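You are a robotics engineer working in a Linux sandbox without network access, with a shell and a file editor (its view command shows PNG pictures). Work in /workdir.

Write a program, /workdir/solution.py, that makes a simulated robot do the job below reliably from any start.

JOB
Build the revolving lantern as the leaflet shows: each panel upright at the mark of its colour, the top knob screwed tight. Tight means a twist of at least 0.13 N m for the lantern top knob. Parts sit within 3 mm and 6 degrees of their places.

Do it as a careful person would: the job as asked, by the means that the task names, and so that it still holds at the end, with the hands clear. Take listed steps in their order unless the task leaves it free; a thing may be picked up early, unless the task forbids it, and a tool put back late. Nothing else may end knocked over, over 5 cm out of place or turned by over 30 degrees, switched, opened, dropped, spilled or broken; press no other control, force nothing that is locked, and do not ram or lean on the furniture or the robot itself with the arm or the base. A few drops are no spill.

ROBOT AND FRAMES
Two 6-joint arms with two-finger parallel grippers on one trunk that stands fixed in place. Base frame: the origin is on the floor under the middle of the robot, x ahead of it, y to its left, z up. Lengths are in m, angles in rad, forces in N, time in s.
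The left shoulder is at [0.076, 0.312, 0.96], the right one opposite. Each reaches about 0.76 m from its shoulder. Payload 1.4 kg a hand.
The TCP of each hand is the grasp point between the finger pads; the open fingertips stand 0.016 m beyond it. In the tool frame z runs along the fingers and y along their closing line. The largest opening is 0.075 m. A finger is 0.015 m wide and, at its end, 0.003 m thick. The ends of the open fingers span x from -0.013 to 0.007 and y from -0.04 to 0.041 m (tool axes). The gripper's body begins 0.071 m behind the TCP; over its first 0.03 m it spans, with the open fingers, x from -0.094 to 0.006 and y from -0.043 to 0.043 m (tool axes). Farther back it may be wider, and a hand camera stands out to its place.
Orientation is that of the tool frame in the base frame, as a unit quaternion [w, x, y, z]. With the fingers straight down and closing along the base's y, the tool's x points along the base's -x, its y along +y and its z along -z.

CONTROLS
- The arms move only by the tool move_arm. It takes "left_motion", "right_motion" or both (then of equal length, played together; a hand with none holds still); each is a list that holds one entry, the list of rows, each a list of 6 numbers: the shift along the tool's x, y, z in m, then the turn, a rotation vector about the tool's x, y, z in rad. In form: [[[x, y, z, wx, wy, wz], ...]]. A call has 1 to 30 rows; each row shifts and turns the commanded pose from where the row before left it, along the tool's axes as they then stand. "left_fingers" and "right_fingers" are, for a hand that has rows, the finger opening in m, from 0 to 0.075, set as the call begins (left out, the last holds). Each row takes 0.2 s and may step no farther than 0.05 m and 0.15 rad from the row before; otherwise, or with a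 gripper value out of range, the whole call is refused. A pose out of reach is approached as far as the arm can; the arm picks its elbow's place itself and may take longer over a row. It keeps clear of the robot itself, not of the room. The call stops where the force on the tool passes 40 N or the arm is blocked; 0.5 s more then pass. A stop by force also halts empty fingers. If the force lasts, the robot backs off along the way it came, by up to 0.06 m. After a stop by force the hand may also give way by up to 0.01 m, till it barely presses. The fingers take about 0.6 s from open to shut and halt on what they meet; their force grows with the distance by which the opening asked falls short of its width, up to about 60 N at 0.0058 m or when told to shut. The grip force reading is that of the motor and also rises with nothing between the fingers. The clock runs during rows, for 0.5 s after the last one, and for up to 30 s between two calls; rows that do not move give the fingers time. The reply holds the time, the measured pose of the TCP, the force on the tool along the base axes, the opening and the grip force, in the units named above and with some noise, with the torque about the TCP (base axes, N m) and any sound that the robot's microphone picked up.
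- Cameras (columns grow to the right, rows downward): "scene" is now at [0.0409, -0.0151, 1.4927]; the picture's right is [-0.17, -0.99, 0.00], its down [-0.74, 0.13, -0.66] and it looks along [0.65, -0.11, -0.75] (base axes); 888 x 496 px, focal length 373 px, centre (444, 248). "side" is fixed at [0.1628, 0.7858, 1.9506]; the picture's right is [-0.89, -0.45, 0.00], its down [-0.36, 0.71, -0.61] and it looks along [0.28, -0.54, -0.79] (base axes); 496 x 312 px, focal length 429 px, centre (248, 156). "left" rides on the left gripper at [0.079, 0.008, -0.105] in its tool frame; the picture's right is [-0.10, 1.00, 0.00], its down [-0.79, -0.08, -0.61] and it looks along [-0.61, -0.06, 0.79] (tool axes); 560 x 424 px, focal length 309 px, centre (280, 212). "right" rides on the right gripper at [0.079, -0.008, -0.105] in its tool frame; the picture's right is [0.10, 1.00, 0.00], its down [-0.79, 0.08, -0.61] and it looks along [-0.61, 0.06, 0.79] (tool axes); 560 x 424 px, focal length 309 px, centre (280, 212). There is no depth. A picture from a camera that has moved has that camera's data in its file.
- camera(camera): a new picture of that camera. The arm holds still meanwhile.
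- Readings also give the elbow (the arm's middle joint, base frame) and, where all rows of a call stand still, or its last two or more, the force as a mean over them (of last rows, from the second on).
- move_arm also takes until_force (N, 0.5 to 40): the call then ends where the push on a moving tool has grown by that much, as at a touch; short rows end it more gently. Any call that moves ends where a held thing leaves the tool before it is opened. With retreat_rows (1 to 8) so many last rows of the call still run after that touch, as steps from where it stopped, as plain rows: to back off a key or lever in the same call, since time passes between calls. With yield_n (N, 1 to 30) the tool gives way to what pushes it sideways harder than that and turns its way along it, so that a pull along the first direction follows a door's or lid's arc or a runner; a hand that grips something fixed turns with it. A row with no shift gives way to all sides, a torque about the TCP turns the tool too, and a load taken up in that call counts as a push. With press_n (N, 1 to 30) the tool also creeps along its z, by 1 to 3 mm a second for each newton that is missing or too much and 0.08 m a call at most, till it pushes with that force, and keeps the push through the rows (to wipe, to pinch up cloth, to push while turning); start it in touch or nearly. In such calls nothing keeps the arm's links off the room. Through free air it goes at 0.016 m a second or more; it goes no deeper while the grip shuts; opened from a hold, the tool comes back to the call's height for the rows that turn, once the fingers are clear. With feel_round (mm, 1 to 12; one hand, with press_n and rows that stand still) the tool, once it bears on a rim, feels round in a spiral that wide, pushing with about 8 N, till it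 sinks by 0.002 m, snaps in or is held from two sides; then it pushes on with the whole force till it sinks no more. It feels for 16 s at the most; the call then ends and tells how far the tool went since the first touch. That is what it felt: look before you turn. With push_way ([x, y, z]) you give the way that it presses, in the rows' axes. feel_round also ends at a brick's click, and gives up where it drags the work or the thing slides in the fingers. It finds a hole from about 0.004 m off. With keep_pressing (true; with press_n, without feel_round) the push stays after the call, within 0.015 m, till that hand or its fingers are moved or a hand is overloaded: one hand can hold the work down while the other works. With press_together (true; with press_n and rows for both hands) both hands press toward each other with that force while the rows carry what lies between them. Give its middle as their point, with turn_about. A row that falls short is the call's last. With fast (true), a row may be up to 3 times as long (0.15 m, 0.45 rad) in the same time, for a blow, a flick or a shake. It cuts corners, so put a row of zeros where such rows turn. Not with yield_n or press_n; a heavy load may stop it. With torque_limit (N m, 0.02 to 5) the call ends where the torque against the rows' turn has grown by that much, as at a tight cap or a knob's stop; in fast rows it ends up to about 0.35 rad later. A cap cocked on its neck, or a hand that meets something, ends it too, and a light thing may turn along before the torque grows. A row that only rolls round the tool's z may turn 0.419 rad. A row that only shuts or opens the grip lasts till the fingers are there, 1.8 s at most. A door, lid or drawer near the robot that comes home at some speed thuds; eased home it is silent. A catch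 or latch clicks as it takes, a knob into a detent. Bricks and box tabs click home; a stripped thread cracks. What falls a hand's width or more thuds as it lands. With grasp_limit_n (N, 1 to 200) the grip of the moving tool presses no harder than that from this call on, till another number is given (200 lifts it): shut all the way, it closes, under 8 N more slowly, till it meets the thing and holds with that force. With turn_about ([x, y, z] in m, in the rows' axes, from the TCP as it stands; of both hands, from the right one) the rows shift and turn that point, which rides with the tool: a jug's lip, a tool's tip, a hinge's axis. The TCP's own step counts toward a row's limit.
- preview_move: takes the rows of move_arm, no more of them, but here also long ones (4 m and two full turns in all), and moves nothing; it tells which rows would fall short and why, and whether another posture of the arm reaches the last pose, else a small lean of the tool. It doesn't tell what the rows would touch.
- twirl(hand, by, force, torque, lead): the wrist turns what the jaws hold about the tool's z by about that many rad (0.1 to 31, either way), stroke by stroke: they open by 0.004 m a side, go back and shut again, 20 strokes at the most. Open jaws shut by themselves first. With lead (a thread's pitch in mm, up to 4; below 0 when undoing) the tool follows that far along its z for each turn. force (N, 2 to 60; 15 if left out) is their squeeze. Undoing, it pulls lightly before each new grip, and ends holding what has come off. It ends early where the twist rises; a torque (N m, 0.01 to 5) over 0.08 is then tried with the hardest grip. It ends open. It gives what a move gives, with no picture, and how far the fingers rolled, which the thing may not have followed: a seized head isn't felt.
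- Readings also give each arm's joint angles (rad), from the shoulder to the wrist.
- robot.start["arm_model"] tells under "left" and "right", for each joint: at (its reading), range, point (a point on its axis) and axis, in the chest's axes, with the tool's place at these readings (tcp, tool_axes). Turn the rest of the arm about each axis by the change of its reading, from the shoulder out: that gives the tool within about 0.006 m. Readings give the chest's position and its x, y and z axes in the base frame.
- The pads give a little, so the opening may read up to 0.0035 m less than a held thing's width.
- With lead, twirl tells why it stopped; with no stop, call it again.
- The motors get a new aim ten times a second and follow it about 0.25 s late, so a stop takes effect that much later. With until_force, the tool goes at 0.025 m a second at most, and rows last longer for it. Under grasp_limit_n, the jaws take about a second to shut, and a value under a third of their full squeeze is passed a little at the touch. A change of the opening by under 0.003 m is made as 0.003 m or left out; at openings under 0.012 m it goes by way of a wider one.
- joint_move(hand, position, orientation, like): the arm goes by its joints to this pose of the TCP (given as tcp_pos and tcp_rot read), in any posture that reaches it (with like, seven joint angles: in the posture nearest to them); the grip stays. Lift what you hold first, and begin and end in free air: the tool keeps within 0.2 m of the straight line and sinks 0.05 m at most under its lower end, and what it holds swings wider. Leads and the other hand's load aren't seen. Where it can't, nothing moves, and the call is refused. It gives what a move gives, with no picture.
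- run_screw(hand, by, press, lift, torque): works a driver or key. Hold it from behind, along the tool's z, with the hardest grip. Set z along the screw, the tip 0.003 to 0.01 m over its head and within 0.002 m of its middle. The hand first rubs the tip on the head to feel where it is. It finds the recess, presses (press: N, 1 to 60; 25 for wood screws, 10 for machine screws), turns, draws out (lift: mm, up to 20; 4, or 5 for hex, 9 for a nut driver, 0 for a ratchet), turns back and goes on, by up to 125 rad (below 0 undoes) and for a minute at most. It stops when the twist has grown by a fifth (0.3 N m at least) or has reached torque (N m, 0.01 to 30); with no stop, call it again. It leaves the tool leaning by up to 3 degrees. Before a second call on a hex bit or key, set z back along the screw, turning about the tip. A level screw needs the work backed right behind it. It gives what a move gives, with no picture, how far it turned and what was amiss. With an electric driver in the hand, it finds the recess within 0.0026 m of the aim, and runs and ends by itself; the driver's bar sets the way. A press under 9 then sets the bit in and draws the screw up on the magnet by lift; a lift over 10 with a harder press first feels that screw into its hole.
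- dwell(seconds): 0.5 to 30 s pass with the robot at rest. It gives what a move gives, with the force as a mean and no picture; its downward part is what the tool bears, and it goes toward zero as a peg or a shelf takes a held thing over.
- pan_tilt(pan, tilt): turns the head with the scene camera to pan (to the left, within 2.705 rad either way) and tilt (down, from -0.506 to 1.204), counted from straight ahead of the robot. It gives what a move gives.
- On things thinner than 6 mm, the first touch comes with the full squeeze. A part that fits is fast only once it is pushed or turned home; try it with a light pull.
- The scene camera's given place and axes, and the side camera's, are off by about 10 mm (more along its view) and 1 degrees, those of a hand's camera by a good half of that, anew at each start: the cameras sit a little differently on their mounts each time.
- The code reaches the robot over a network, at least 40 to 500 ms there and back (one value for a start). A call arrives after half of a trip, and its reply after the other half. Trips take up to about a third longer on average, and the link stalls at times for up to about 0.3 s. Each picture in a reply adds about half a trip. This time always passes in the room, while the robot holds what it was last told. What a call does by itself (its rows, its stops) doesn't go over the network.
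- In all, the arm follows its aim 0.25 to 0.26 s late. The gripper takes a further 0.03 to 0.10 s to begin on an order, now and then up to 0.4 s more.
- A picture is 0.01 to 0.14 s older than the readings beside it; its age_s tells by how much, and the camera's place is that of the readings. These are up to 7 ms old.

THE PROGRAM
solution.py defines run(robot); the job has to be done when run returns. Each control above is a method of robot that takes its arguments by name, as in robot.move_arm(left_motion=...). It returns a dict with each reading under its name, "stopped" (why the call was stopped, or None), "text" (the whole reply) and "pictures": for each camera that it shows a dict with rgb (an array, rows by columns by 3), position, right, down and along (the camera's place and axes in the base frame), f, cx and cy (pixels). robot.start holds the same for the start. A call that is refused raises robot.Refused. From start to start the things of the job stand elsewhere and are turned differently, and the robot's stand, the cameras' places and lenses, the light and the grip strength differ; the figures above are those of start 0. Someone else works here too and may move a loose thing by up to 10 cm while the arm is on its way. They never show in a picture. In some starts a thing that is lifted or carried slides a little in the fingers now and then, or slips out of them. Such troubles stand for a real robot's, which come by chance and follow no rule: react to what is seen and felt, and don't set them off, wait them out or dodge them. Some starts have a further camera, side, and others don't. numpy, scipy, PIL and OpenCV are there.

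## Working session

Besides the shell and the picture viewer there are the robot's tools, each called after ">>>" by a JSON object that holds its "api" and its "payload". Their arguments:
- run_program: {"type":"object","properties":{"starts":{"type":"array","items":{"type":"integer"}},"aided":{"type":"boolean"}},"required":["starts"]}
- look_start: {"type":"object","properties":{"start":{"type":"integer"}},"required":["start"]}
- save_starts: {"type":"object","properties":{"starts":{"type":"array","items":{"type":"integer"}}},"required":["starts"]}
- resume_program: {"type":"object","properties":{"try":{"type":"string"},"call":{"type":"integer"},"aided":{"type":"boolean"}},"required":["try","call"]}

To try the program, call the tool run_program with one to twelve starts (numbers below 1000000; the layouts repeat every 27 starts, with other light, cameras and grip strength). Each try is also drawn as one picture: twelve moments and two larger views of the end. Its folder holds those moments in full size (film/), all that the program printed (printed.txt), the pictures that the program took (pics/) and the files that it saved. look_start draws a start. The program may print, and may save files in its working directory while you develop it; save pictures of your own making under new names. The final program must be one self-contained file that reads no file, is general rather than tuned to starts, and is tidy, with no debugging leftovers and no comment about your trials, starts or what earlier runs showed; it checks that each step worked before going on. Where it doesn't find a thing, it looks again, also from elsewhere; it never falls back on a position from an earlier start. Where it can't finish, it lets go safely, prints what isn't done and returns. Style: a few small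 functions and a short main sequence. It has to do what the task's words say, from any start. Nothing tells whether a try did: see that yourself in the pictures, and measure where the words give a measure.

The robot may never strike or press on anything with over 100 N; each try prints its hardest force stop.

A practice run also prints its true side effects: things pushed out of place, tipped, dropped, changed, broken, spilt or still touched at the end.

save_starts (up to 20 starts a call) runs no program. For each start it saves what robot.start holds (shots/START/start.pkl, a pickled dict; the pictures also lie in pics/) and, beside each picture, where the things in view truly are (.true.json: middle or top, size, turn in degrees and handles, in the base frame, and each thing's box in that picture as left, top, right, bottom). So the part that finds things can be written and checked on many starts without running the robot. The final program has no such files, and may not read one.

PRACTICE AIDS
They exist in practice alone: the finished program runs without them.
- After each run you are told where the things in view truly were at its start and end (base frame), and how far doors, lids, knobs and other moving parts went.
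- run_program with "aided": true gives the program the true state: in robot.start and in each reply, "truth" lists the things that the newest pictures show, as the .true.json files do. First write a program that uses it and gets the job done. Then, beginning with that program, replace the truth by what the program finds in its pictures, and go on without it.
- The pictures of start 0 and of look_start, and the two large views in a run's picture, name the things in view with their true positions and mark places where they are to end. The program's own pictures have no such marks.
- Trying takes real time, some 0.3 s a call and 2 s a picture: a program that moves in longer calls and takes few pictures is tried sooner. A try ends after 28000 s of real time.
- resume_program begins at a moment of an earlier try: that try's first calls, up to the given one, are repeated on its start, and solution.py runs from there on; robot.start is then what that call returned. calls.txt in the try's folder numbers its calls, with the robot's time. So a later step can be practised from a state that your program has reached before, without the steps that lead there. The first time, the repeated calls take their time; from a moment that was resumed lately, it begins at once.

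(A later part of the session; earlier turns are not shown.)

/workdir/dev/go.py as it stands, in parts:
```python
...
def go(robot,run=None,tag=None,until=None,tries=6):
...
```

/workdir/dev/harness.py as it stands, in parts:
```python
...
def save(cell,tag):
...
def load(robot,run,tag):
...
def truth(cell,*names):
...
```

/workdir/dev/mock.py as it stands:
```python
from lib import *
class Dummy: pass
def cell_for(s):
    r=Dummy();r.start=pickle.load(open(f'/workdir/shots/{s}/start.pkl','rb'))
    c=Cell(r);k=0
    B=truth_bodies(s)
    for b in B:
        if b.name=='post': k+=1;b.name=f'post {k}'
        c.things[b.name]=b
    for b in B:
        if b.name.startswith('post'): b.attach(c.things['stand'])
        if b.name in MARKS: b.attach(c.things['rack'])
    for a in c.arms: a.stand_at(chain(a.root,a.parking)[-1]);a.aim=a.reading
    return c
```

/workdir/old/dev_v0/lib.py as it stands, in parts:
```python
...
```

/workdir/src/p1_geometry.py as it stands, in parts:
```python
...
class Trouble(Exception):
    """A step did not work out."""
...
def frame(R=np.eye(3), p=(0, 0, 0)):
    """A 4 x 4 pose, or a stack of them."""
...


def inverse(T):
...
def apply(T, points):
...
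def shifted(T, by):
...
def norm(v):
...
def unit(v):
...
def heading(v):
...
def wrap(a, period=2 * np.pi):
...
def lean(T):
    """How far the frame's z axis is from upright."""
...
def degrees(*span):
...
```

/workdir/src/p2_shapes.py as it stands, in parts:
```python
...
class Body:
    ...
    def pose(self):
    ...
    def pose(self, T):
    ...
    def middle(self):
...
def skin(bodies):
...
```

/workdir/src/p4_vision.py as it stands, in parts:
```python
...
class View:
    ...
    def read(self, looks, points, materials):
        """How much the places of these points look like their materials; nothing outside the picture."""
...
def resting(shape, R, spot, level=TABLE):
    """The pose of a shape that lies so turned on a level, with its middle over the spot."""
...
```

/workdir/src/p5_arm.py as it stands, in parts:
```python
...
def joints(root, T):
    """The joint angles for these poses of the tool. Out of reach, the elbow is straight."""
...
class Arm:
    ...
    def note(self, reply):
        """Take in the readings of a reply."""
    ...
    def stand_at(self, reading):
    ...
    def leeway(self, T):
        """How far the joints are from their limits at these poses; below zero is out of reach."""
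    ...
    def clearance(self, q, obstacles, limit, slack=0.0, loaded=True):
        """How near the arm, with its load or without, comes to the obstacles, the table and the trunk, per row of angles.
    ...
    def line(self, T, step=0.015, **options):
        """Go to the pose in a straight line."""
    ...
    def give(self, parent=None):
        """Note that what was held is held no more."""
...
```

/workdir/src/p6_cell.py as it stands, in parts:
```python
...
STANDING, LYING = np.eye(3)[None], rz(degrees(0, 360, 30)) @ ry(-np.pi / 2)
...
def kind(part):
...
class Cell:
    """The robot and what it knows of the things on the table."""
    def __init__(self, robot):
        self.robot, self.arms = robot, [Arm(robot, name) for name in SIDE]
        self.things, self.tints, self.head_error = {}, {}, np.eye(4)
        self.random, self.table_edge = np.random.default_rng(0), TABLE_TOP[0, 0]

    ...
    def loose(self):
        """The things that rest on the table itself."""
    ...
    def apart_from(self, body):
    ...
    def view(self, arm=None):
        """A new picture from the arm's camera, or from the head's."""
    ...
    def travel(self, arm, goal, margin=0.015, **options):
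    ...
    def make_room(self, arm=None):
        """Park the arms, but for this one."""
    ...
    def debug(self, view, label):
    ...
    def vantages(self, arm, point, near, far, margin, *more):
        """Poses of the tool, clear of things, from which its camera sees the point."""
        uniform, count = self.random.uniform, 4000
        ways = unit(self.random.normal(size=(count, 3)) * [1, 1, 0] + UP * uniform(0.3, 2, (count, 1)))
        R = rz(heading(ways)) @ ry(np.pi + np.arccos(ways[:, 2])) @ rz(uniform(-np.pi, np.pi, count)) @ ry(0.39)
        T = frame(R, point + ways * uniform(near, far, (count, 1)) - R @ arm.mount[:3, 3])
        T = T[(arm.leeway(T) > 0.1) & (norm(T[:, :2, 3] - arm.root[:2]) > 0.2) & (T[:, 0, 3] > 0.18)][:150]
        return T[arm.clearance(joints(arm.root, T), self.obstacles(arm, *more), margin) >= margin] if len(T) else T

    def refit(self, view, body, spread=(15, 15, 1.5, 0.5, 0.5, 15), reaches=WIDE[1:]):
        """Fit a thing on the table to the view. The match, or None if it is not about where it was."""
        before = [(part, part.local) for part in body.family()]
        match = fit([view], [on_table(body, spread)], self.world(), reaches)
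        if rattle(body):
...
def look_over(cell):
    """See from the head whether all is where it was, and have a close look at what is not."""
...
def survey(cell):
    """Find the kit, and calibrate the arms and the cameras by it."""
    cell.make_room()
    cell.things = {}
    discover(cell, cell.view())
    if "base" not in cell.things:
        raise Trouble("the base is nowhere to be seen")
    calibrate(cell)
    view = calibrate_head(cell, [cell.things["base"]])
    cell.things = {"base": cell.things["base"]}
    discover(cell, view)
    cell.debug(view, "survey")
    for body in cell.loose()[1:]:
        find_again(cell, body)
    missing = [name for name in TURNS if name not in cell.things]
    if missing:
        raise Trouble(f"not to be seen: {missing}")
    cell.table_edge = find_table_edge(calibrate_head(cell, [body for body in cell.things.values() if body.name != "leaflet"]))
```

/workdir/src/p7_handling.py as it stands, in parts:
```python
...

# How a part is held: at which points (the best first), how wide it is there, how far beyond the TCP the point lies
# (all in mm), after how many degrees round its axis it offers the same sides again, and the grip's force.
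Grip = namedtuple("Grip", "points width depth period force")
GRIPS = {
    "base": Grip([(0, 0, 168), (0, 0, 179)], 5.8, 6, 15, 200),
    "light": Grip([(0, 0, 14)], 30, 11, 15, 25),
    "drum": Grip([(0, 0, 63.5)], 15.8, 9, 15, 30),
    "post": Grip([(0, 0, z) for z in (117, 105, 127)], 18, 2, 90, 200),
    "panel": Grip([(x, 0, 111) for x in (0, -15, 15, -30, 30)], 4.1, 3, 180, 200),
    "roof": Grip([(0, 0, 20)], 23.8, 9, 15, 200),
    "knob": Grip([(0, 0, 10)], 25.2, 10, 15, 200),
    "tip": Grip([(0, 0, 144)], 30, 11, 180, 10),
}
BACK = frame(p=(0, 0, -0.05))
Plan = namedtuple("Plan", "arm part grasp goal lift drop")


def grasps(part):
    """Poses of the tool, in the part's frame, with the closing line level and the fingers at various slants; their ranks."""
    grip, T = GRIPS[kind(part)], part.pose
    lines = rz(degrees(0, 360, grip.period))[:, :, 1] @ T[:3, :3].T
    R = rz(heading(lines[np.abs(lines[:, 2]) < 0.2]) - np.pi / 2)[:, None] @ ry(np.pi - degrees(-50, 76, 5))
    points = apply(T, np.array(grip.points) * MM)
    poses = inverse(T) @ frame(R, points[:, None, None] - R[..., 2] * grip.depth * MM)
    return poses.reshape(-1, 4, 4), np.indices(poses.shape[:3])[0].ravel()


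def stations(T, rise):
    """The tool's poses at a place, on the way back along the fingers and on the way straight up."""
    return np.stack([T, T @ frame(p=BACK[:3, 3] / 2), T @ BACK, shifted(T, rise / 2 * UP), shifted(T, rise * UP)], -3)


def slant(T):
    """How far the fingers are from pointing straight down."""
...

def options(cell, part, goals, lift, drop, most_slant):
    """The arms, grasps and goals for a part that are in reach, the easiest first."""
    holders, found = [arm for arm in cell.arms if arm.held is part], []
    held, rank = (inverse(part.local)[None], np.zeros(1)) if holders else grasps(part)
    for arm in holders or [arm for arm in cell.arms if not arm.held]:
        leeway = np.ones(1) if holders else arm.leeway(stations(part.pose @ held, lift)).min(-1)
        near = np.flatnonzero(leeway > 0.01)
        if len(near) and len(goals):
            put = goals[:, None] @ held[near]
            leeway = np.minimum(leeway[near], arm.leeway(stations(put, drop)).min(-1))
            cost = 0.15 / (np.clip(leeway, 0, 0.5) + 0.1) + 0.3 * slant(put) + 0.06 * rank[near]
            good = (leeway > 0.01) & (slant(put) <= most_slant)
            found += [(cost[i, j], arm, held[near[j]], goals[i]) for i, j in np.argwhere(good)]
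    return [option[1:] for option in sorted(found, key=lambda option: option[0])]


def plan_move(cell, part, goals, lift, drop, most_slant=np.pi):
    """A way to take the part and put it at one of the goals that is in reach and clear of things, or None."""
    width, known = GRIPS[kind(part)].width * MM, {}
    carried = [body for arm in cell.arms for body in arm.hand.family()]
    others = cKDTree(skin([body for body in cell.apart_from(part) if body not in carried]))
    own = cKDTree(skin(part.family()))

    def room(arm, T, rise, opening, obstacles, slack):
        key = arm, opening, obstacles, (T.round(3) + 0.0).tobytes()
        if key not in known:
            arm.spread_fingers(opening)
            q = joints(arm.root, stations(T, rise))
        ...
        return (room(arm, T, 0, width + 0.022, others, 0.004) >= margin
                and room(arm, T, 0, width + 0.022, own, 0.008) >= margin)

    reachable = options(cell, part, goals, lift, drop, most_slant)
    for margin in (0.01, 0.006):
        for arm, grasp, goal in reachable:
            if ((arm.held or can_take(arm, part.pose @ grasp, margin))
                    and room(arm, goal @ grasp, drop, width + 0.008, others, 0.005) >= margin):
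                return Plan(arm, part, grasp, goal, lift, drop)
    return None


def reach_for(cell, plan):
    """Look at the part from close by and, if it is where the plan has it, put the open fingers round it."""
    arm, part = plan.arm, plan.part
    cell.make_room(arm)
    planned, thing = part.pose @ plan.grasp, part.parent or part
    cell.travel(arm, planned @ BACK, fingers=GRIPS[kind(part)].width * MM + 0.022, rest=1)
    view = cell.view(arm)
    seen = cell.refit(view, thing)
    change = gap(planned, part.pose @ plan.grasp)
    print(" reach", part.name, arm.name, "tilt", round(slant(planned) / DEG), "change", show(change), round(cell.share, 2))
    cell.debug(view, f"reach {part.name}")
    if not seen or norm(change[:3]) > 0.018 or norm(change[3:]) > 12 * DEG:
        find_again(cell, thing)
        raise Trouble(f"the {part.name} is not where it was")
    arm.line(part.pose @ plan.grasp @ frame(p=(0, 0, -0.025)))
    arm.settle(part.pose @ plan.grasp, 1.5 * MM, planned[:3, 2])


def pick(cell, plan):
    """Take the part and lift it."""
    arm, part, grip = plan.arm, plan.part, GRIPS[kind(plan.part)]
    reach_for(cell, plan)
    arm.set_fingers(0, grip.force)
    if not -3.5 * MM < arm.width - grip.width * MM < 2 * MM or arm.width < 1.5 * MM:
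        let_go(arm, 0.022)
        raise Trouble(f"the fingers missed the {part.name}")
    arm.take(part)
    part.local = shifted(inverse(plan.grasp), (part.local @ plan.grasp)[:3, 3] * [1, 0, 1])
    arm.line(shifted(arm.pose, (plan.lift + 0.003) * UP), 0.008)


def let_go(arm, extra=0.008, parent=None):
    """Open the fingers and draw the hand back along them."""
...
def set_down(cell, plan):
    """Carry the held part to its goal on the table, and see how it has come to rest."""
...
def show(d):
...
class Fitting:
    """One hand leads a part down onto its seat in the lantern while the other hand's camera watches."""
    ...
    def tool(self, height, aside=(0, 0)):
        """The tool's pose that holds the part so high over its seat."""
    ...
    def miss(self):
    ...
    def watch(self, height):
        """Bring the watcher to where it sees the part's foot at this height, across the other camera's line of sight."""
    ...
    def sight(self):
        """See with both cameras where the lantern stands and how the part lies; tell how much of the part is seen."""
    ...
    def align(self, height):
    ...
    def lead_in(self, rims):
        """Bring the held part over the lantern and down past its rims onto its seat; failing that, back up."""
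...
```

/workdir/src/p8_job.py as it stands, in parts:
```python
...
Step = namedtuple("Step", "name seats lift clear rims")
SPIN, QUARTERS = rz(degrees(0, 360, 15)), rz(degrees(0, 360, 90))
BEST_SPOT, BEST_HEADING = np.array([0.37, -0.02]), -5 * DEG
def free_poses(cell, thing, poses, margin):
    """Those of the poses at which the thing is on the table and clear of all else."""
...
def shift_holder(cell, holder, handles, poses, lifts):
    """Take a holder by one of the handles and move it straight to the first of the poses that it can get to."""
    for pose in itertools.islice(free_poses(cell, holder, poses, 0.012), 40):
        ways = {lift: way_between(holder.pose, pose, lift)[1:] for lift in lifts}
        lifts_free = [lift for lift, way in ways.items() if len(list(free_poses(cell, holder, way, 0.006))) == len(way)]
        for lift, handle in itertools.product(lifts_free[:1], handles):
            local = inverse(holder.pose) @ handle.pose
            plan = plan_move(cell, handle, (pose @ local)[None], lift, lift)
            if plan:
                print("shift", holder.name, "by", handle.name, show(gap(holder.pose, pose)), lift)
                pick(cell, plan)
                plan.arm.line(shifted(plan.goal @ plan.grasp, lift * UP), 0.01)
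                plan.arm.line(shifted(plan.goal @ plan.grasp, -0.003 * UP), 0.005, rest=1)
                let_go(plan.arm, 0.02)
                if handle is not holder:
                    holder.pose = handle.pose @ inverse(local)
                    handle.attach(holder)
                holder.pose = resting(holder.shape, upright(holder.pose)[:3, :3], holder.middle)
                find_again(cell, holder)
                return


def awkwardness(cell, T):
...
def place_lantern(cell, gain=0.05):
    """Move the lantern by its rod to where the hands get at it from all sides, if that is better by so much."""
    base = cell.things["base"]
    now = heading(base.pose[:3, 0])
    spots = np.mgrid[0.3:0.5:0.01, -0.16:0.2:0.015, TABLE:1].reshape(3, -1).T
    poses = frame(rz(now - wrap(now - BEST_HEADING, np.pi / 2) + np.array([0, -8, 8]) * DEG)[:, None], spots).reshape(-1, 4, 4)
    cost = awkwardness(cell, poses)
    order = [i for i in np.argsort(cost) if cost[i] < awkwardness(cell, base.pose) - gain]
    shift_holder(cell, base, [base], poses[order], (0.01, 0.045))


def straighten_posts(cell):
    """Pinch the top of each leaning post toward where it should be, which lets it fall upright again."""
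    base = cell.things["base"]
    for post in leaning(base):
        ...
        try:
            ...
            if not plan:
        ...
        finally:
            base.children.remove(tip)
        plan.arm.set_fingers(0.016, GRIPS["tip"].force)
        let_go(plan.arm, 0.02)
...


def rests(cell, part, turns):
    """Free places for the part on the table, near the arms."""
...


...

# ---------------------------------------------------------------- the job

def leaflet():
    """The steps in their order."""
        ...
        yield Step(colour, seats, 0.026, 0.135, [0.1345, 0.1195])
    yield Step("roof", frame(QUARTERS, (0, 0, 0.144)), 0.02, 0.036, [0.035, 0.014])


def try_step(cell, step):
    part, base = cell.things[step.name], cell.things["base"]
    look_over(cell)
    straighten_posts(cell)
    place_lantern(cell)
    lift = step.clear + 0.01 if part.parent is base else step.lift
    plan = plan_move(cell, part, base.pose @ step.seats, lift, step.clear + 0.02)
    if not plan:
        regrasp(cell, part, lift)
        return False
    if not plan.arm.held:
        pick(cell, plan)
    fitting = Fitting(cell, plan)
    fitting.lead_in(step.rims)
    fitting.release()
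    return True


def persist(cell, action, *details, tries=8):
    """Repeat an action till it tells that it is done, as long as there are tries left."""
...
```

```bash
cd /workdir; python3 - <<'E'
p='src/p7_handling.py';s=open(p).read()
a=s.index("# How a part is held");b=s.index("def stations")
s=s[:a]+'''# How a part is held: at which points (the best first), how wide it is there, how far beyond the TCP the point lies
# (all in mm), along which lines the fingers may close, and with what force.
Grip = namedtuple("Grip", "points width depth lines force")
ROUND = rz(degrees(0, 360, 15))[:, :, 1]
GRIPS = {
    "base": Grip([(0, 0, 168), (0, 0, 179)], 5.8, 6, ROUND, 200),
    "light": Grip([(0, 0, 14)], 30, 11, ROUND, 25),
    "drum": Grip([(0, 0, 63.5)], 15.8, 9, ROUND, 30),
    "post": Grip([(0, 0, z) for z in (117, 105, 127)], 18, 2, ROUND[::6], 200),
    "panel": Grip([(x, 0, 111) for x in (0, -15, 15, -30, 30)], 4.1, 3, ROUND[::12], 200),
    "roof": Grip([(0, 0, 20)], 23.8, 9, ROUND, 200),
    "knob": Grip([(0, 0, 10)], 25.2, 10, ROUND, 200),
    "tip": Grip([(0, 0, 144)], 30, 11, ROUND[::12], 10),
}
ANY_WAY_ROUND = Grip([(0, 0, 13)], 29, 10, rx(np.add.outer(degrees(0, 360, 90), degrees(-15, 16, 15)).ravel())[:, :, 1], 200)
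BACK = frame(p=(0, 0, -0.05))
Plan = namedtuple("Plan", "arm part grip grasp goal lift drop")


def grasps(part, grip):
    """Poses of the tool, in the part's frame, with the closing line level and the fingers at various slants; their ranks."""
    T = part.pose
    lines = grip.lines @ T[:3, :3].T
    R = rz(heading(lines[np.abs(lines[:, 2]) < 0.2]) - np.pi / 2)[:, None] @ ry(np.pi - degrees(-50, 76, 5))
    points = apply(T, np.array(grip.points) * MM)
    poses = inverse(T) @ frame(R, points[:, None, None] - R[..., 2] * grip.depth * MM)
    return poses.reshape(-1, 4, 4), np.indices(poses.shape[:3])[0].ravel()


'''+s[b:]
s=s.replace("def options(cell, part, goals,","def options(cell, part, grip, goals,").replace("if holders else grasps(part)","if holders else grasps(part, grip)")
s=s.replace("lift, drop, most_slant=np.pi):","lift, drop, most_slant=np.pi, grip=None):")
s=s.replace("    width, known = GRIPS[kind(part)].width * MM, {}\n","    grip = grip or GRIPS[kind(part)]\n    width, known = grip.width * MM, {}\n")
s=s.replace("options(cell, part, goals, lift, drop, most_slant)\n","options(cell, part, grip, goals, lift, drop, most_slant)\n")
s=s.replace("Plan(arm, part, grasp,","Plan(arm, part, grip, grasp,")
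s=s.replace("fingers=GRIPS[kind(part)].width * MM + 0.022","fingers=plan.grip.width * MM + 0.022")
s=s.replace('''    arm, part, grip = plan.arm, plan.part, GRIPS[kind(plan.part)]
''','''    arm, part, grip = plan.arm, plan.part, plan.grip
''')
s=s.replace("    if not -3.5 * MM < arm.width - grip.width * MM < 2 * MM or arm.width < 1.5 * MM:","    if not max(0.4 * grip.width, grip.width - 8) < arm.width / MM < 1.1 * grip.width + 2:")
open(p,'w').write(s)

p='src/p8_job.py';s=open(p).read()
s=s.replace('''                find_again(cell, holder)
                return
''','''                find_again(cell, holder)
                return True
    return False
''')
s=s.replace("    shift_holder(cell, base, [base], poses[order], (0.01, 0.045))","    return shift_holder(cell, base, [base], poses[order], (0.01, 0.045))")
s=s.replace('plan.arm.set_fingers(0.016, GRIPS["tip"].force)','plan.arm.set_fingers(0.016, plan.grip.force)')
a=s.index("def rests(");b=s.index("# ---------------------------------------------------------------- the job")
s=s[:a]+'''def rests(cell, part):
    """Free spots for the part on the table, near the arms and out of the lantern's way."""
    spots, found = np.mgrid[0.3:0.54:0.03, -0.5:0.51:0.04].reshape(2, -1).T, []
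    spots = spots[np.minimum(norm(spots - cell.things["base"].middle[:2]), norm(spots - BEST_SPOT)) > 0.18]
    others = cKDTree(skin([body for body in cell.apart_from(part)])[:, :2])
    spots = spots[np.argsort(0.1 * norm(spots - BEST_SPOT) - np.minimum(others.query(spots)[0], 0.12))]
    for arm in cell.arms:
        near = [resting(part.shape, np.eye(3), spot) for spot in spots if 0.25 < norm(spot - arm.root[:2]) < 0.46]
        found += [T[:2, 3] for T in itertools.islice(free_poses(cell, part, near, 0.025), 8)]
    return found


def regrasp(cell, part):
    """Put a part down where it is easier to take: standing if it can be stood up, else with its top toward the robot."""
    ways = [(rz(degrees(-90, 91, 15)) @ ry(-np.pi / 2), None)]
    if kind(part) in ("light", "drum", "roof", "knob"):
        ways[:0] = (SPIN[::2], None), (SPIN[::2] @ ry(-20 * DEG), None)
    if kind(part) == "knob":
        ways += (ways[-1][0], ANY_WAY_ROUND), (LYING, None), (LYING, ANY_WAY_ROUND)
    spots = rests(cell, part)
    for turns, grip in ways:
        goals = np.array([resting(part.shape, R, spot) for spot in spots for R in turns])
        plan = plan_move(cell, part, goals, 0.02, 0.025, grip=grip)
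        if plan:
            print("regrasp", part.name, plan.arm.name, round(slant(part.pose @ plan.grasp) / DEG), round(slant(plan.goal @ plan.grasp) / DEG), "lean", round(lean(plan.goal) / DEG), plan.goal[:2, 3].round(2), bool(grip))
            if not plan.arm.held:
                pick(cell, plan)
            set_down(cell, plan)
            return True
    return False


def stand_knob(cell):
    """Stand the knob up while the lantern is low and not yet in the way, since it has to be taken from straight above."""
    knob = cell.things["knob"]
    return lean(knob.pose) > 30 * DEG and regrasp(cell, knob)


def fetch_rack(cell):
    """Draw the rack a little nearer, by one of its panels, if the farthest panel is out of reach."""
    rack = cell.things["rack"]
    panels = sorted(rack.children, key=lambda panel: panel.middle[0])
    if not panels or options(cell, panels[-1], GRIPS["panel"], panels[-1].pose[None], 0.03, 0, np.pi):
        return False
    root = min((arm.root for arm in cell.arms), key=lambda root: norm(root - panels[-1].middle))
    way, home = unit((root - panels[-1].middle) * [1, 1, 0]), cell.homes["rack"]
    poses = [shifted(home, far * R @ way) for far in (0.04, 0.03, 0.02) for R in rz(np.array([0, -20, 20, -40, 40]) * DEG)]
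    poses = [T for T in poses if (T - rack.pose)[:3, 3] @ way > 0.012]
    return shift_holder(cell, rack, panels[:-1], poses, (0,))


def make_ready(cell):
    """Look the table over, and put things where the next steps need them."""
    look_over(cell)
    straighten_posts(cell)
    for _ in range(6):
        if not (stand_knob(cell) or place_lantern(cell) or fetch_rack(cell)):
            return


'''+s[b:]
a=s.index("def try_step(");b=s.index("def persist(")
s=s[:a]+'''def try_step(cell, step):
    part, base = cell.things[step.name], cell.things["base"]
    make_ready(cell)
    lift = step.clear + 0.01 if part.parent is base else step.lift
    plan = plan_move(cell, part, base.pose @ step.seats, lift, step.clear + 0.02, 2 * DEG if step.name == "knob" else np.pi)
    if not plan:
        if not regrasp(cell, part):
            raise Trouble(f"the {part.name} is out of reach")
        return False
    if not plan.arm.held:
        pick(cell, plan)
    fitting = Fitting(cell, plan)
    fitting.lead_in(step.rims)
    fitting.release()
    return True


'''+s[b:]
s=s.replace('''0.036, [0.035, 0.014])
''','''0.036, [0.035, 0.014])
    yield Step("knob", frame(SPIN, (0, 0, 0.168)), 0.02, 0.014, [0.0115])
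''')
open(p,'w').write(s)
p='src/p6_cell.py';s=open(p).read()
s=s.replace("self.things, self.tints, self.head_error = {}, {}, np.eye(4)","self.things, self.homes, self.tints, self.head_error = {}, {}, {}, np.eye(4)")
s=s.replace('''        raise Trouble(f"not to be seen: {missing}")
''','''        raise Trouble(f"not to be seen: {missing}")
    cell.homes = {body.name: body.pose for body in cell.loose()}
''')
open(p,'w').write(s)
E
cat > dev/dry.py <<'E'
"""dev only: the planning of the whole job with perfect arms and eyes"""
import lib
from mock import *
def follow(self,poses,step=.03,fingers=None,rest=0,**o):
    if fingers is not None: self.width=fingers
    if self.leeway(np.array(poses)).min()<-0.02: print('   !out of reach',self.name,self.leeway(np.array(poses)).min().round(2),sys._getframe(2).f_code.co_name,sys._getframe(3).f_code.co_name)
    self.stand_at(poses[-1]);self.aim=self.reading
def set_fingers(self,width,force=200):
    self.width=width or sys._getframe(1).f_locals['grip'].width*MM;self.stand_at(self.reading)
class V: pose=np.eye(4)
def find_again(cell,body):
    if not body.parent and 5*DEG<lean(body.pose)<40*DEG: body.pose=resting(body.shape,np.eye(3),body.middle)
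    elif not body.parent: body.pose=resting(body.shape,body.pose[:3,:3],body.middle)
def refit(self,*a,**k): self.share=1;return True
Arm.follow=follow;Arm.set_fingers=set_fingers;Cell.view=lambda s,a=None:V();Cell.refit=refit
lib.find_again=find_again;lib.look_over=lambda c:c.make_room()
Fitting.sight=lambda s:1
def release(self): let_go(self.arm,parent=self.base);self.part.local=self.seat
Fitting.release=release
def quiet(*a,**k):
    t=' '.join(map(str,a))
    if not t.startswith(('  ',' reach')): print('  ',t)
lib.print=quiet
def dry(s):
    c=cell_for(s);c.homes={b.name:b.pose for b in c.loose()};c.table_edge=.27
    t=time.time();print('layout',s)
    for step in leaflet():
        if not persist(c,try_step,step,tries=3) : print('   FAILED',step.name,c.things[step.name].middle.round(3));
        if step.name=='light': print('   lantern',c.things['base'].middle[:2].round(2),round(wrap(heading(c.things['base'].pose[:3,0]),np.pi/2)/DEG))
        for a in c.arms:
            if a.held: c.things.pop(a.give().name)
    print('   ',round(time.time()-t),'s',flush=True)
if __name__=='__main__':
    for s in eval(sys.argv[1]): dry(s)
E
export OMP_NUM_THREADS=1 OPENBLAS_NUM_THREADS=1; cd dev; (python3 dry.py 'range(0,27,2)' > /tmp/d0.txt 2>&1 &  python3 dry.py 'range(1,27,2)' > /tmp/d1.txt 2>&1; wait); cat /tmp/d0.txt /tmp/d1.txt
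```

```text
layout 0
   regrasp knob left 50 20 lean 20 [0.33 0.22] False
   shift base by base [ -31.  -147.7   -0.2    0.     0.   -33. ] 0.01
   shift rack by yellow [  1.3 -40.    0.    0.    0.   -0. ] 0
   lantern [0.34 0.02] -5
    27 s
layout 2
   regrasp knob right 10 10 lean 90 [ 0.34 -0.41] False
   regrasp knob right 35 35 lean 20 [0.33 0.22] False
   shift base by base [ 66.6 136.9  -0.2   0.    0.   17. ] 0.01
   lantern [ 0.35 -0.03] -5
   Trying again: the red is out of reach.
   Trying again: the red is out of reach.
   Trying again: the red is out of reach.
   FAILED red [ 0.568 -0.255  0.805]
    18 s
layout 4
   regrasp knob left 50 20 lean 20 [0.45 0.31] False
   shift base by base [  68.  -230.3   -0.2    0.     0.   -30. ] 0.01
   Trying again: there is no place to watch from.
   lantern [ 0.35 -0.03] -5
    24 s
layout 6
   regrasp knob right 40 40 lean 90 [0.33 0.16] True
   regrasp knob left 35 35 lean 20 [0.36 0.18] False
   shift base by base [104.5  18.2  -0.2   0.    0.  -11. ] 0.01
   lantern [ 0.35 -0.02] -5
    19 s
layout 8
   regrasp knob left 40 30 lean 20 [0.33 0.22] False
   shift base by base [-68.7 128.8  -0.2   0.    0.  -13. ] 0.01
   lantern [ 0.35 -0.02] -5
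   Trying again: there is no place to watch from.
    17 s
layout 10
   regrasp knob right 10 10 lean 90 [ 0.33 -0.48] False
   regrasp knob right 20 50 lean 20 [ 0.36 -0.5 ] False
   shift base by base [ 81.  -20.2  -0.2   0.    0.   25. ] 0.01
   lantern [ 0.48 -0.07] -5
   shift base by base [ -33.5 -133.4   -0.     0.    -0.    -0. ] 0.01
    19 s
layout 12
   regrasp knob right 40 40 lean 90 [0.46 0.17] True
   regrasp knob left 0 0 lean 90 [0.51 0.24] False
   regrasp knob left 35 35 lean 20 [0.51 0.23] False
   shift base by base [99.9 51.3 -0.2  0.   0.  -6. ] 0.01
   lantern [ 0.35 -0.02] -5
   Trying again: there is no place to watch from.
    15 s
layout 14
   regrasp knob right 10 10 lean 90 [ 0.51 -0.24] False
   regrasp knob right 35 35 lean 20 [ 0.33 -0.22] False
   shift base by base [-125.9    7.2   -0.2    0.     0.   -16. ] 0.01
   lantern [ 0.35 -0.02] -5
    31 s
layout 16
   shift base by base [  24.7 -193.3   -0.2    0.     0.   -21. ] 0.01
   lantern [ 0.35 -0.02] -5
   Trying again: the knob is out of reach.
   Trying again: the knob is out of reach.
   Trying again: the knob is out of reach.
   FAILED knob [ 0.738 -0.189  0.753]
    22 s
layout 18
   regrasp knob right 30 30 lean 90 [ 0.37 -0.45] True
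   regrasp knob right 35 35 lean 20 [ 0.36 -0.49] False
   regrasp light left 0 0 lean 0 [0.42 0.5 ] False
   shift base by base [ 12.1 238.7  -0.2   0.    0.  -29. ] 0.01
   lantern [0.35 0.05] -5
   regrasp knob right 0 0 lean 0 [ 0.33 -0.42] False
   regrasp knob right 0 0 lean 0 [ 0.33 -0.42] False
   regrasp knob right 0 0 lean 0 [ 0.33 -0.42] False
   FAILED knob [ 0.33  -0.42   0.756]
    23 s
layout 20
   regrasp knob right 0 0 lean 90 [ 0.33 -0.52] False
   regrasp knob right 35 35 lean 20 [ 0.36 -0.5 ] False
   shift base by base [ 63.9 111.8  -0.2   0.    0.   -8. ] 0.01
   regrasp light right 30 30 lean 0 [ 0.48 -0.18] False
   lantern [ 0.35 -0.03] -5
    15 s
layout 22
   regrasp knob right 5 5 lean 90 [ 0.33 -0.44] False
   regrasp knob right 50 20 lean 20 [ 0.34 -0.42] False
   shift base by base [  91.3 -206.7   -0.2    0.     0.   -10. ] 0.045
   shift rack by yellow [  0.3 -40.    0.    0.    0.   -0. ] 0
   lantern [ 0.35 -0.02] -5
    22 s
layout 24
   regrasp knob left 50 20 lean 20 [0.45 0.37] False
   shift base by base [-157.2  208.5   -0.2    0.     0.   -15. ] 0.01
   lantern [0.34 0.02] -5
   Trying again: there is no place to watch from.
   Trying again: there is no place to watch from.
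   shift rack by blue [ -0.9 -40.    0.    0.    0.    0. ] 0
    24 s
layout 26
   regrasp knob right 40 40 lean 90 [ 0.44 -0.46] True
   regrasp knob right 35 35 lean 20 [ 0.36 -0.5 ] False
   shift base by base [-156.5  109.6   -0.2    0.     0.    44. ] 0.01
   lantern [ 0.35 -0.02] -5
    15 s
layout 1
   regrasp knob right 45 45 lean 90 [0.46 0.21] True
   regrasp knob left 0 0 lean 90 [0.46 0.49] False
   regrasp knob left 35 35 lean 20 [0.45 0.5 ] False
   shift base by base [-80.1  88.3  -0.2   0.    0.   29. ] 0.01
   lantern [ 0.35 -0.02] -5
    16 s
layout 3
   regrasp knob right 10 10 lean 90 [ 0.37 -0.49] False
   regrasp knob right 35 35 lean 20 [0.39 0.18] False
   shift base by base [118.8 216.8  -0.2   0.    0.   24. ] 0.01
   lantern [ 0.35 -0.02] -5
    16 s
layout 5
   shift base by base [-143.8   30.6   -0.2    0.     0.   -32. ] 0.01
   shift rack by yellow [  6.9 -39.4   0.    0.    0.    0. ] 0
   lantern [ 0.35 -0.02] -5
   Trying again: the roof is out of reach.
   Trying again: the roof is out of reach.
   Trying again: the roof is out of reach.
   FAILED roof [0.777 0.324 0.752]
   Trying again: the knob is out of reach.
   Trying again: the knob is out of reach.
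   Trying again: the knob is out of reach.
   FAILED knob [0.706 0.007 0.753]
    17 s
layout 7
   regrasp knob right 50 50 lean 90 [0.33 0.16] False
   regrasp knob left 0 0 lean 90 [0.34 0.49] False
   regrasp knob left 35 35 lean 20 [0.45 0.5 ] False
   shift base by base [-72.1 128.3  -0.2   0.    0.   -1. ] 0.045
   lantern [ 0.34 -0.01] -5
   Trying again: there is no place to watch from.
    23 s
layout 9
   regrasp knob right 35 35 lean 90 [ 0.34 -0.51] True
   regrasp knob right 35 35 lean 20 [ 0.33 -0.21] False
   shift base by base [ 21.9 130.   -0.2   0.    0.    4. ] 0.01
   lantern [ 0.37 -0.07] -5
    23 s
layout 11
   shift base by base [109.6 171.8  -0.2   0.    0.   40. ] 0.01
   lantern [ 0.35 -0.03] -5
   regrasp knob right 50 50 lean 90 [0.34 0.17] True
   regrasp knob left 0 0 lean 90 [0.33 0.16] False
   regrasp knob left 50 20 lean 20 [0.33 0.18] False
    19 s
layout 13
   regrasp knob right 35 35 lean 90 [ 0.37 -0.47] True
   regrasp knob right 35 35 lean 20 [ 0.36 -0.46] False
   shift base by base [  -2.4 -147.1   -0.2    0.     0.    -4. ] 0.01
   lantern [ 0.35 -0.02] -5
    18 s
layout 15
   regrasp knob right 30 30 lean 90 [ 0.39 -0.4 ] False
   regrasp knob right 25 45 lean 20 [ 0.39 -0.46] False
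   shift base by base [-154.8  -44.3   -0.2    0.     0.   -14. ] 0.01
   lantern [ 0.35 -0.02] -5
    26 s
layout 17
   regrasp knob right 5 5 lean 90 [ 0.36 -0.24] False
   regrasp knob left 50 20 lean 20 [0.36 0.43] False
   shift base by base [  30.6 -146.8   -0.2    0.     0.    16. ] 0.01
   shift rack by yellow [-11.1 -38.4   0.    0.    0.    0. ] 0
   lantern [ 0.35 -0.03] -5
    26 s
layout 19
   regrasp knob left 50 20 lean 20 [0.42 0.5 ] False
   shift base by base [-131.1 -227.2   -0.2    0.     0.     6. ] 0.045
   lantern [ 0.35 -0.03] -5
   Trying again: there is no place to watch from.
    29 s
layout 21
   shift base by base [-149.3    8.    -0.2    0.     0.     0. ] 0.01
   shift rack by yellow [  1.4 -40.    0.    0.    0.   -0. ] 0
   regrasp knob right 50 50 lean 90 [0.33 0.28] False
   regrasp knob left 35 35 lean 20 [0.36 0.41] False
   lantern [ 0.35 -0.03] -5
    19 s
layout 23
   regrasp knob right 40 40 lean 90 [0.48 0.12] True
   regrasp knob left 45 25 lean 20 [0.36 0.5 ] False
   shift base by base [ 69.  130.7  -0.2   0.    0.  -27. ] 0.01
   lantern [ 0.35 -0.02] -5
   Trying again: there is no place to watch from.
    18 s
layout 25
   regrasp knob right 35 35 lean 90 [0.33 0.16] True
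   regrasp knob left 50 20 lean 20 [0.33 0.51] False
   shift base by base [107.  -81.9  -0.2   0.    0.   36. ] 0.01
   lantern [ 0.35 -0.03] -5
   Trying again: the red is out of reach.
   Trying again: the red is out of reach.
   Trying again: the red is out of reach.
   FAILED red [ 0.558 -0.321  0.805]
    23 s
```

```bash
cd /workdir; cat > /tmp/t14.py <<'E'
import sys;sys.path.insert(0,'/workdir/dev')
from mock import *
st=pickle.load(open('/workdir/shots/0/start.pkl','rb'))
for j in st['arm_model']['left']['joints'] if isinstance(st['arm_model']['left'],dict) and 'joints' in st['arm_model']['left'] else []: print(j)
for s in (0,2,5,17,21,22,24,25):
    c=cell_for(s);r=c.things['rack'];p=c.things['red'];root=c.arms[1].root if p.middle[1]<0 else c.arms[0].root
    O=options(c,p,GRIPS['panel'],p.pose[None],.03,0,np.pi)
    seats=frame(rz(-5*DEG),(.35,-.02,TABLE))@frame(QUARTERS[:,None])@frame(QUARTERS[1::2],(.056,0,.0235))
    print(s,r.middle.round(3),p.middle.round(3),'d',norm((p.middle-root)[:2]).round(3),'skew',round(wrap(heading(p.pose[:3,1])-heading(p.middle-root),np.pi)/DEG),len(O),sorted({round(slant(p.pose@g)/DEG) for a,g,_ in O}),[len(options(c,p,GRIPS['panel'],S,.026,.155,np.pi)) for S in seats],'near x',skin([r])[:,0].min().round(3))
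E
python3 /tmp/t14.py; python3 -c "
import pickle;st=pickle.load(open('/workdir/shots/0/start.pkl','rb'));print(st['arm_model']['left'])" | cut -c1-1500
```

```text
0 [ 0.477 -0.334  0.753] [ 0.553 -0.344  0.805] d 0.495 skew -2 0 [] [0, 0, 0, 0] near x 0.37
2 [ 0.492 -0.251  0.753] [ 0.568 -0.255  0.805] d 0.51 skew -8 4 [25, 30, 35, 40] [0, 0, 0, 0] near x 0.389
5 [ 0.511 -0.358  0.753] [ 0.583 -0.384  0.805] d 0.53 skew -10 0 [] [0, 0, 0, 0] near x 0.395
17 [ 0.541 -0.381  0.753] [ 0.616 -0.369  0.805] d 0.56 skew 16 0 [] [0, 0, 0, 0] near x 0.432
21 [ 0.495 -0.335  0.753] [ 0.572 -0.345  0.805] d 0.514 skew -2 0 [] [0, 0, 0, 0] near x 0.388
22 [ 0.508 -0.242  0.753] [ 0.584 -0.232  0.805] d 0.528 skew 0 0 [] [0, 0, 0, 0] near x 0.401
24 [ 0.456 -0.151  0.753] [ 0.528 -0.123  0.805] d 0.5 skew 1 35 [40, 45, 50, 55, 60, 65, 70, 75] [36, 36, 36, 36] near x 0.339
25 [ 0.481 -0.325  0.753] [ 0.558 -0.321  0.805] d 0.498 skew 5 9 [10, 15, 20, 25, 30, 35] [0, 1, 0, 0] near x 0.378
{'at': [-0.66846, 0.07156, 0.0, 1.82125, 1.23709, 1.58249, -0.66689], 'range': [[-2.58309, 3.01942], [-1.53589, 2.05949], [0.0, 0.0], [0.03491, 3.05433], [-1.53589, 1.53589], [0.03491, 3.10669], [-2.05949, 2.05949]], 'point': [[0.06, 0.3, -0.0409], [0.0757, 0.3124, 0.0], [0.0757, 0.3124, 0.0], [0.0905, 0.3241, 0.2633], [0.2878, 0.4799, 0.2427], [0.3195, 0.5049, 0.1692], [0.2885, 0.481, 0.1334]], 'axis': [[0.0, 0.0, -1.0], [-0.6198, 0.7848, 0.0], [0.0, 0.0, 0.0], [-0.6198, 0.7848, 0.0], [-0.6198, 0.7848, 0.0], [0.7847, 0.6197, 0.0119], [-0.002, -0.0166, 0.9999]], 'slides': [False, False, False, False, False, False, False], 'tcp': [0.2448, 0.4831, 0.0024], 'tool_axes': [[-1.0, -0.0017, -0.0021], [-0.0017, 0.9999, 0.0166], [0.002, 0.0166, -0.9999]]}
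```

```bash
cd /workdir; python3 - <<'E'
p='src/p8_job.py';s=open(p).read()
s=s.replace('''    if not panels or options(cell, panels[-1], GRIPS["panel"], panels[-1].pose[None], 0.03, 0, np.pi):''','''    if not panels or len(options(cell, panels[-1], GRIPS["panel"], panels[-1].pose[None], 0.03, 0, np.pi)) >= 20:''')
s=s.replace('''        if not (stand_knob(cell) or place_lantern(cell) or fetch_rack(cell)):
''','''        if any(arm.held for arm in cell.arms) or not (fetch_rack(cell) or stand_knob(cell) or place_lantern(cell)):
''')
open(p,'w').write(s)
p='src/p6_cell.py';s=open(p).read()
s=s.replace('''        T = T[(arm.leeway(T) > 0.1) & (norm(T[:, :2, 3] - arm.root[:2]) > 0.2) & (T[:, 0, 3] > 0.18)][:150]
        return T[arm.clearance(joints(arm.root, T), self.obstacles(arm, *more), margin) >= margin] if len(T) else T
''','''        T = T[(arm.leeway(T) > 0.1) & (norm(T[:, :2, 3] - arm.root[:2]) > 0.2) & (T[:, 0, 3] > 0.18)]
        obstacles, free = self.obstacles(arm, *more), T[:0]
        for batch in np.array_split(T, len(T) // 150 + 1):
            if len(batch) and len(free) < 25:
                free = np.vstack([free, batch[arm.clearance(joints(arm.root, batch), obstacles, margin) >= margin]])
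        return free
''').replace("uniform, count = self.random.uniform, 4000","uniform, count = self.random.uniform, 12000")
open(p,'w').write(s)
E
cat > solution.py <<'E'
import sys;sys.path.insert(0,'/workdir/dev')
from go import *
def run(robot):
    c=go(robot,until='roof')
    if not c: return
    robot=c.robot
    base,part=c.things['base'],c.things['knob']
    seats=frame(SPIN,(0,0,.168))
    def get(c):
        make_ready(c)
        plan=plan_move(c,part,base.pose@seats,.02,.04,1*DEG)
        if not plan:
            regrasp(c,part);return False
        c.plan=plan
        pick(c,plan)
    if not persist(c,get): return
    save(c,'picked')
    f=Fitting(c,c.plan);f.watch(.0115);c.travel(f.arm,f.tool(f.top),.012);f.sight()
    f.align(.018);c.f=f
    truth(c,'base','knob')
    save(c,'over')
    for h in (15,12,9,6,3,0):
        f.arm.line(f.tool(h*MM),.003);print(h,show(f.miss()),robot.last[f.arm.name+'_contact_force'])
    f.sight();truth(c,'base','knob')
    save(c,'down')
    for i in range(2):
        r=robot.twirl(hand=f.arm.name,by=12,force=25,torque=0.2,lead=1.5);print(r['text']);f.arm.note(r)
        c.debug(c.view(f.watcher),'twirled');truth(c,'base','knob')
E
export OMP_NUM_THREADS=1 OPENBLAS_NUM_THREADS=1; cd dev; (python3 dry.py '[2,24,18]' > /tmp/d0.txt 2>&1 &  python3 dry.py '[25,4,19]' > /tmp/d1.txt 2>&1; wait); cat /tmp/d0.txt /tmp/d1.txt
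```

```text
layout 2
   shift rack by yellow [  5.6 -39.6   0.    0.    0.   -0. ] 0
   regrasp knob right 10 10 lean 90 [ 0.37 -0.45] False
   regrasp knob right 35 35 lean 20 [0.33 0.22] False
   shift base by base [ 66.6 136.9  -0.2   0.    0.   17. ] 0.01
   lantern [ 0.35 -0.03] -5
    27 s
layout 24
   regrasp knob left 50 20 lean 20 [0.45 0.37] False
   shift base by base [-157.2  208.5   -0.2    0.     0.   -15. ] 0.01
   lantern [0.34 0.02] -5
   Trying again: the left arm finds no free way.
    46 s
layout 18
   regrasp knob right 30 30 lean 90 [ 0.37 -0.45] True
   regrasp knob right 35 35 lean 20 [ 0.36 -0.49] False
   regrasp light left 0 0 lean 0 [0.42 0.5 ] False
   shift base by base [ 12.1 238.7  -0.2   0.    0.  -29. ] 0.01
   lantern [0.35 0.05] -5
   regrasp knob right 0 0 lean 0 [ 0.33 -0.42] False
   regrasp knob right 0 0 lean 0 [ 0.33 -0.42] False
   regrasp knob right 0 0 lean 0 [ 0.33 -0.42] False
   FAILED knob [ 0.33  -0.42   0.756]
    27 s
layout 25
   shift rack by yellow [ -3.8 -39.8   0.    0.    0.    0. ] 0
   regrasp knob right 35 35 lean 90 [0.33 0.16] True
   regrasp knob left 50 20 lean 20 [0.33 0.51] False
   shift base by base [107.  -81.9  -0.2   0.    0.   36. ] 0.01
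   lantern [ 0.35 -0.03] -5
    32 s
layout 4
   regrasp knob left 50 20 lean 20 [0.45 0.31] False
   shift base by base [  68.  -230.3   -0.2    0.     0.   -30. ] 0.01
   Trying again: there is no place to watch from.
   lantern [ 0.35 -0.03] -5
    40 s
layout 19
   regrasp knob left 50 20 lean 20 [0.42 0.5 ] False
   shift base by base [-131.1 -227.2   -0.2    0.     0.     6. ] 0.045
   lantern [ 0.35 -0.03] -5
   Trying again: the left arm finds no free way.
    39 s
```

>>> {"api": "run_program", "payload": {"starts": [31], "aided": true}}

```text
start 31: the program ran to its end; ended at 1873 s after 1119 calls; force stops 0; side effects: ln knob is still touched; picture: runs/027_start31/film.png
truly, at the start (base frame, m): lantern base middle [0.53, 0.134, 0.83], turned -65.0 degrees; battery tea light middle [0.309, 0.11, 0.755], turned 173.0 degrees; paper fish drum middle [0.602, -0.098, 0.774], turned 112.0 degrees; grooved post middle [0.304, 0.386, 0.824], turned -78.0 degrees; grooved post middle [0.314, 0.339, 0.824], turned -78.0 degrees; grooved post middle [0.324, 0.292, 0.824], turned -78.0 degrees; grooved post middle [0.334, 0.245, 0.824], turned -78.0 degrees; carp panel middle [0.47, -0.254, 0.805], turned -95.0 degrees; moon panel middle [0.321, -0.24, 0.805], turned -95.0 degrees; lotus panel middle [0.417, -0.249, 0.805], turned -95.0 degrees; boat panel middle [0.371, -0.245, 0.805], turned -95.0 degrees; lantern roof middle [0.502, 0.442, 0.752], turned 4.0 degrees; lantern top knob middle [0.357, -0.07, 0.753], turned -89.0 degrees; post block middle [0.319, 0.316, 0.752], turned -78.0 degrees; slotted block middle [0.394, -0.247, 0.753], turned -95.0 degrees
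truly, at the end (base frame, m): lantern base middle [0.363, -0.02, 0.83], turned -95.0 degrees; battery tea light middle [0.336, -0.017, 0.773], turned 149.0 degrees; paper fish drum middle [0.363, -0.019, 0.836], turned 122.0 degrees; grooved post middle [0.302, -0.071, 0.824], turned 85.0 degrees; grooved post middle [0.312, 0.041, 0.824], turned -94.0 degrees; grooved post middle [0.423, 0.032, 0.824], turned -5.0 degrees; grooved post middle [0.414, -0.08, 0.824], turned -5.0 degrees; carp panel middle [0.307, -0.014, 0.823], turned -95.0 degrees; moon panel middle [0.359, -0.075, 0.823], turned 176.0 degrees; lotus panel middle [0.419, -0.024, 0.823], turned -95.0 degrees; boat panel middle [0.368, 0.036, 0.823], turned 175.0 degrees; lantern roof middle [0.363, -0.019, 0.896], turned -95.0 degrees; lantern top knob middle [0.363, -0.02, 0.93], turned -112.0 degrees; slotted block middle [0.391, -0.247, 0.753], turned -95.0 degrees; post block middle [0.319, 0.316, 0.752], turned -78.0 degrees
 1107, 1828 s, cpu 297
15 [ 0.8  0.2 15.  -0.  -0.1  0.1] [1.4, -2.1, 0.9]
12 [ 0.5  0.3 12.1 -0.  -0.1  0.1] [-1.0, -0.2, -0.6]
9 [ 0.5  0.3  9.8 -0.  -0.1  0.1] [0.1, -0.2, 0.1]
6 [ 0.2  0.9  6.6  0.   0.  -0.1] [0.3, -1.7, 0.8]
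3 [ 0.9  0.5  5.6 -0.  -0.1  0.1] [0.9, -3.0, 3.1]
0 [ 0.9  0.8  5.6  0.3  0.4 -0.1] [2.2, -3.1, 4.1]
  sight 0.97 0.58 slid [ 0.5  0.1 -0.1  0.2 -2.5  0.4] base [ 0.6 -0.  -0.2] miss [ 0.2  0.1  5.6 -0.9  2.5  0.4] [0.0, 0.0, 0.0, 0.0]
  TRUE base [0.363, -0.019, 0.83] -95.0 0 [  0. 180.]
  TRUE knob [0. 0.] -17.0 0 [174. 207.]
== down: call 1115, 1836 s, cpu 301
time_s: 1856.0
left_tcp_pos: [0.3583, -0.0183, 0.9328]
left_tcp_rot: [0.017, 0.993, 0.116, -0.03]
left_contact_force: [3.0, -0.8, 2.1]
left_ft_torque: [-0.13, 0.1, 0.19]
left_gripper_width: 0.0244
left_finger_force: 22.7
left_joint angles: [0.881, 0.579, 0.0, 1.251, 1.314, 1.501, -2.026]
left_elbow: [0.1651, 0.173, 1.1808]
right_tcp_pos: [0.3503, -0.1375, 0.9644]
right_tcp_rot: [-0.053, -0.009, 0.78, 0.623]
right_contact_force: [-1.1, 0.9, 0.8]
right_ft_torque: [-0.03, 0.03, -0.02]
right_gripper_width: 0.0744
right_finger_force: 0.0
right_joint angles: [0.012, 0.534, 0.0, 1.775, 1.192, 0.234, -0.295]
right_elbow: [0.2139, -0.2981, 1.1872]
chest position: [-0.0001, -0.0, 0.96]
chest axes: [[1.0, 0.0, 0.0], [0.0, 1.0, 0.0], [0.0, 0.0, 1.0]]
head pan, tilt: [0.002, 1.002]
fingers rolled: 0.035
strokes: 2
stopped: the arm has no room for the strokes
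  TRUE base [0.363, -0.019, 0.83] -95.0 0 [  0. 180.]
  TRUE knob [0. 0.] -17.0 0 [174. 207.]
time_s: 1872.9
left_tcp_pos: [0.3538, -0.0192, 0.9303]
left_tcp_rot: [0.018, 0.993, 0.112, -0.03]
left_contact_force: [1.9, -4.0, 0.8]
left_ft_torque: [0.1, 0.15, 0.22]
left_gripper_width: 0.0244
left_finger_force: 23.2
left_joint angles: [0.892, 0.567, 0.0, 1.283, 1.293, 1.503, -2.026]
left_elbow: [0.1622, 0.1742, 1.183]
right_tcp_pos: [0.3504, -0.1374, 0.9645]
right_tcp_rot: [-0.053, -0.009, 0.78, 0.623]
right_contact_force: [-0.4, 0.6, -0.8]
right_ft_torque: [-0.03, -0.01, 0.03]
right_gripper_width: 0.0744
right_finger_force: 0.1
right_joint angles: [0.014, 0.534, 0.0, 1.773, 1.192, 0.234, -0.295]
right_elbow: [0.215, -0.2979, 1.1869]
chest position: [-0.0001, -0.0, 0.96]
chest axes: [[1.0, 0.0, 0.0], [0.0, 1.0, 0.0], [0.0, 0.0, 1.0]]
head pan, tilt: [0.002, 1.002]
fingers rolled: 0.035
strokes: 2
stopped: the arm has no room for the strokes
  TRUE base [0.363, -0.02, 0.83] -95.0 0 [  0. 180.]
  TRUE knob [0. 0.] -17.0 0 [174. 207.]
```

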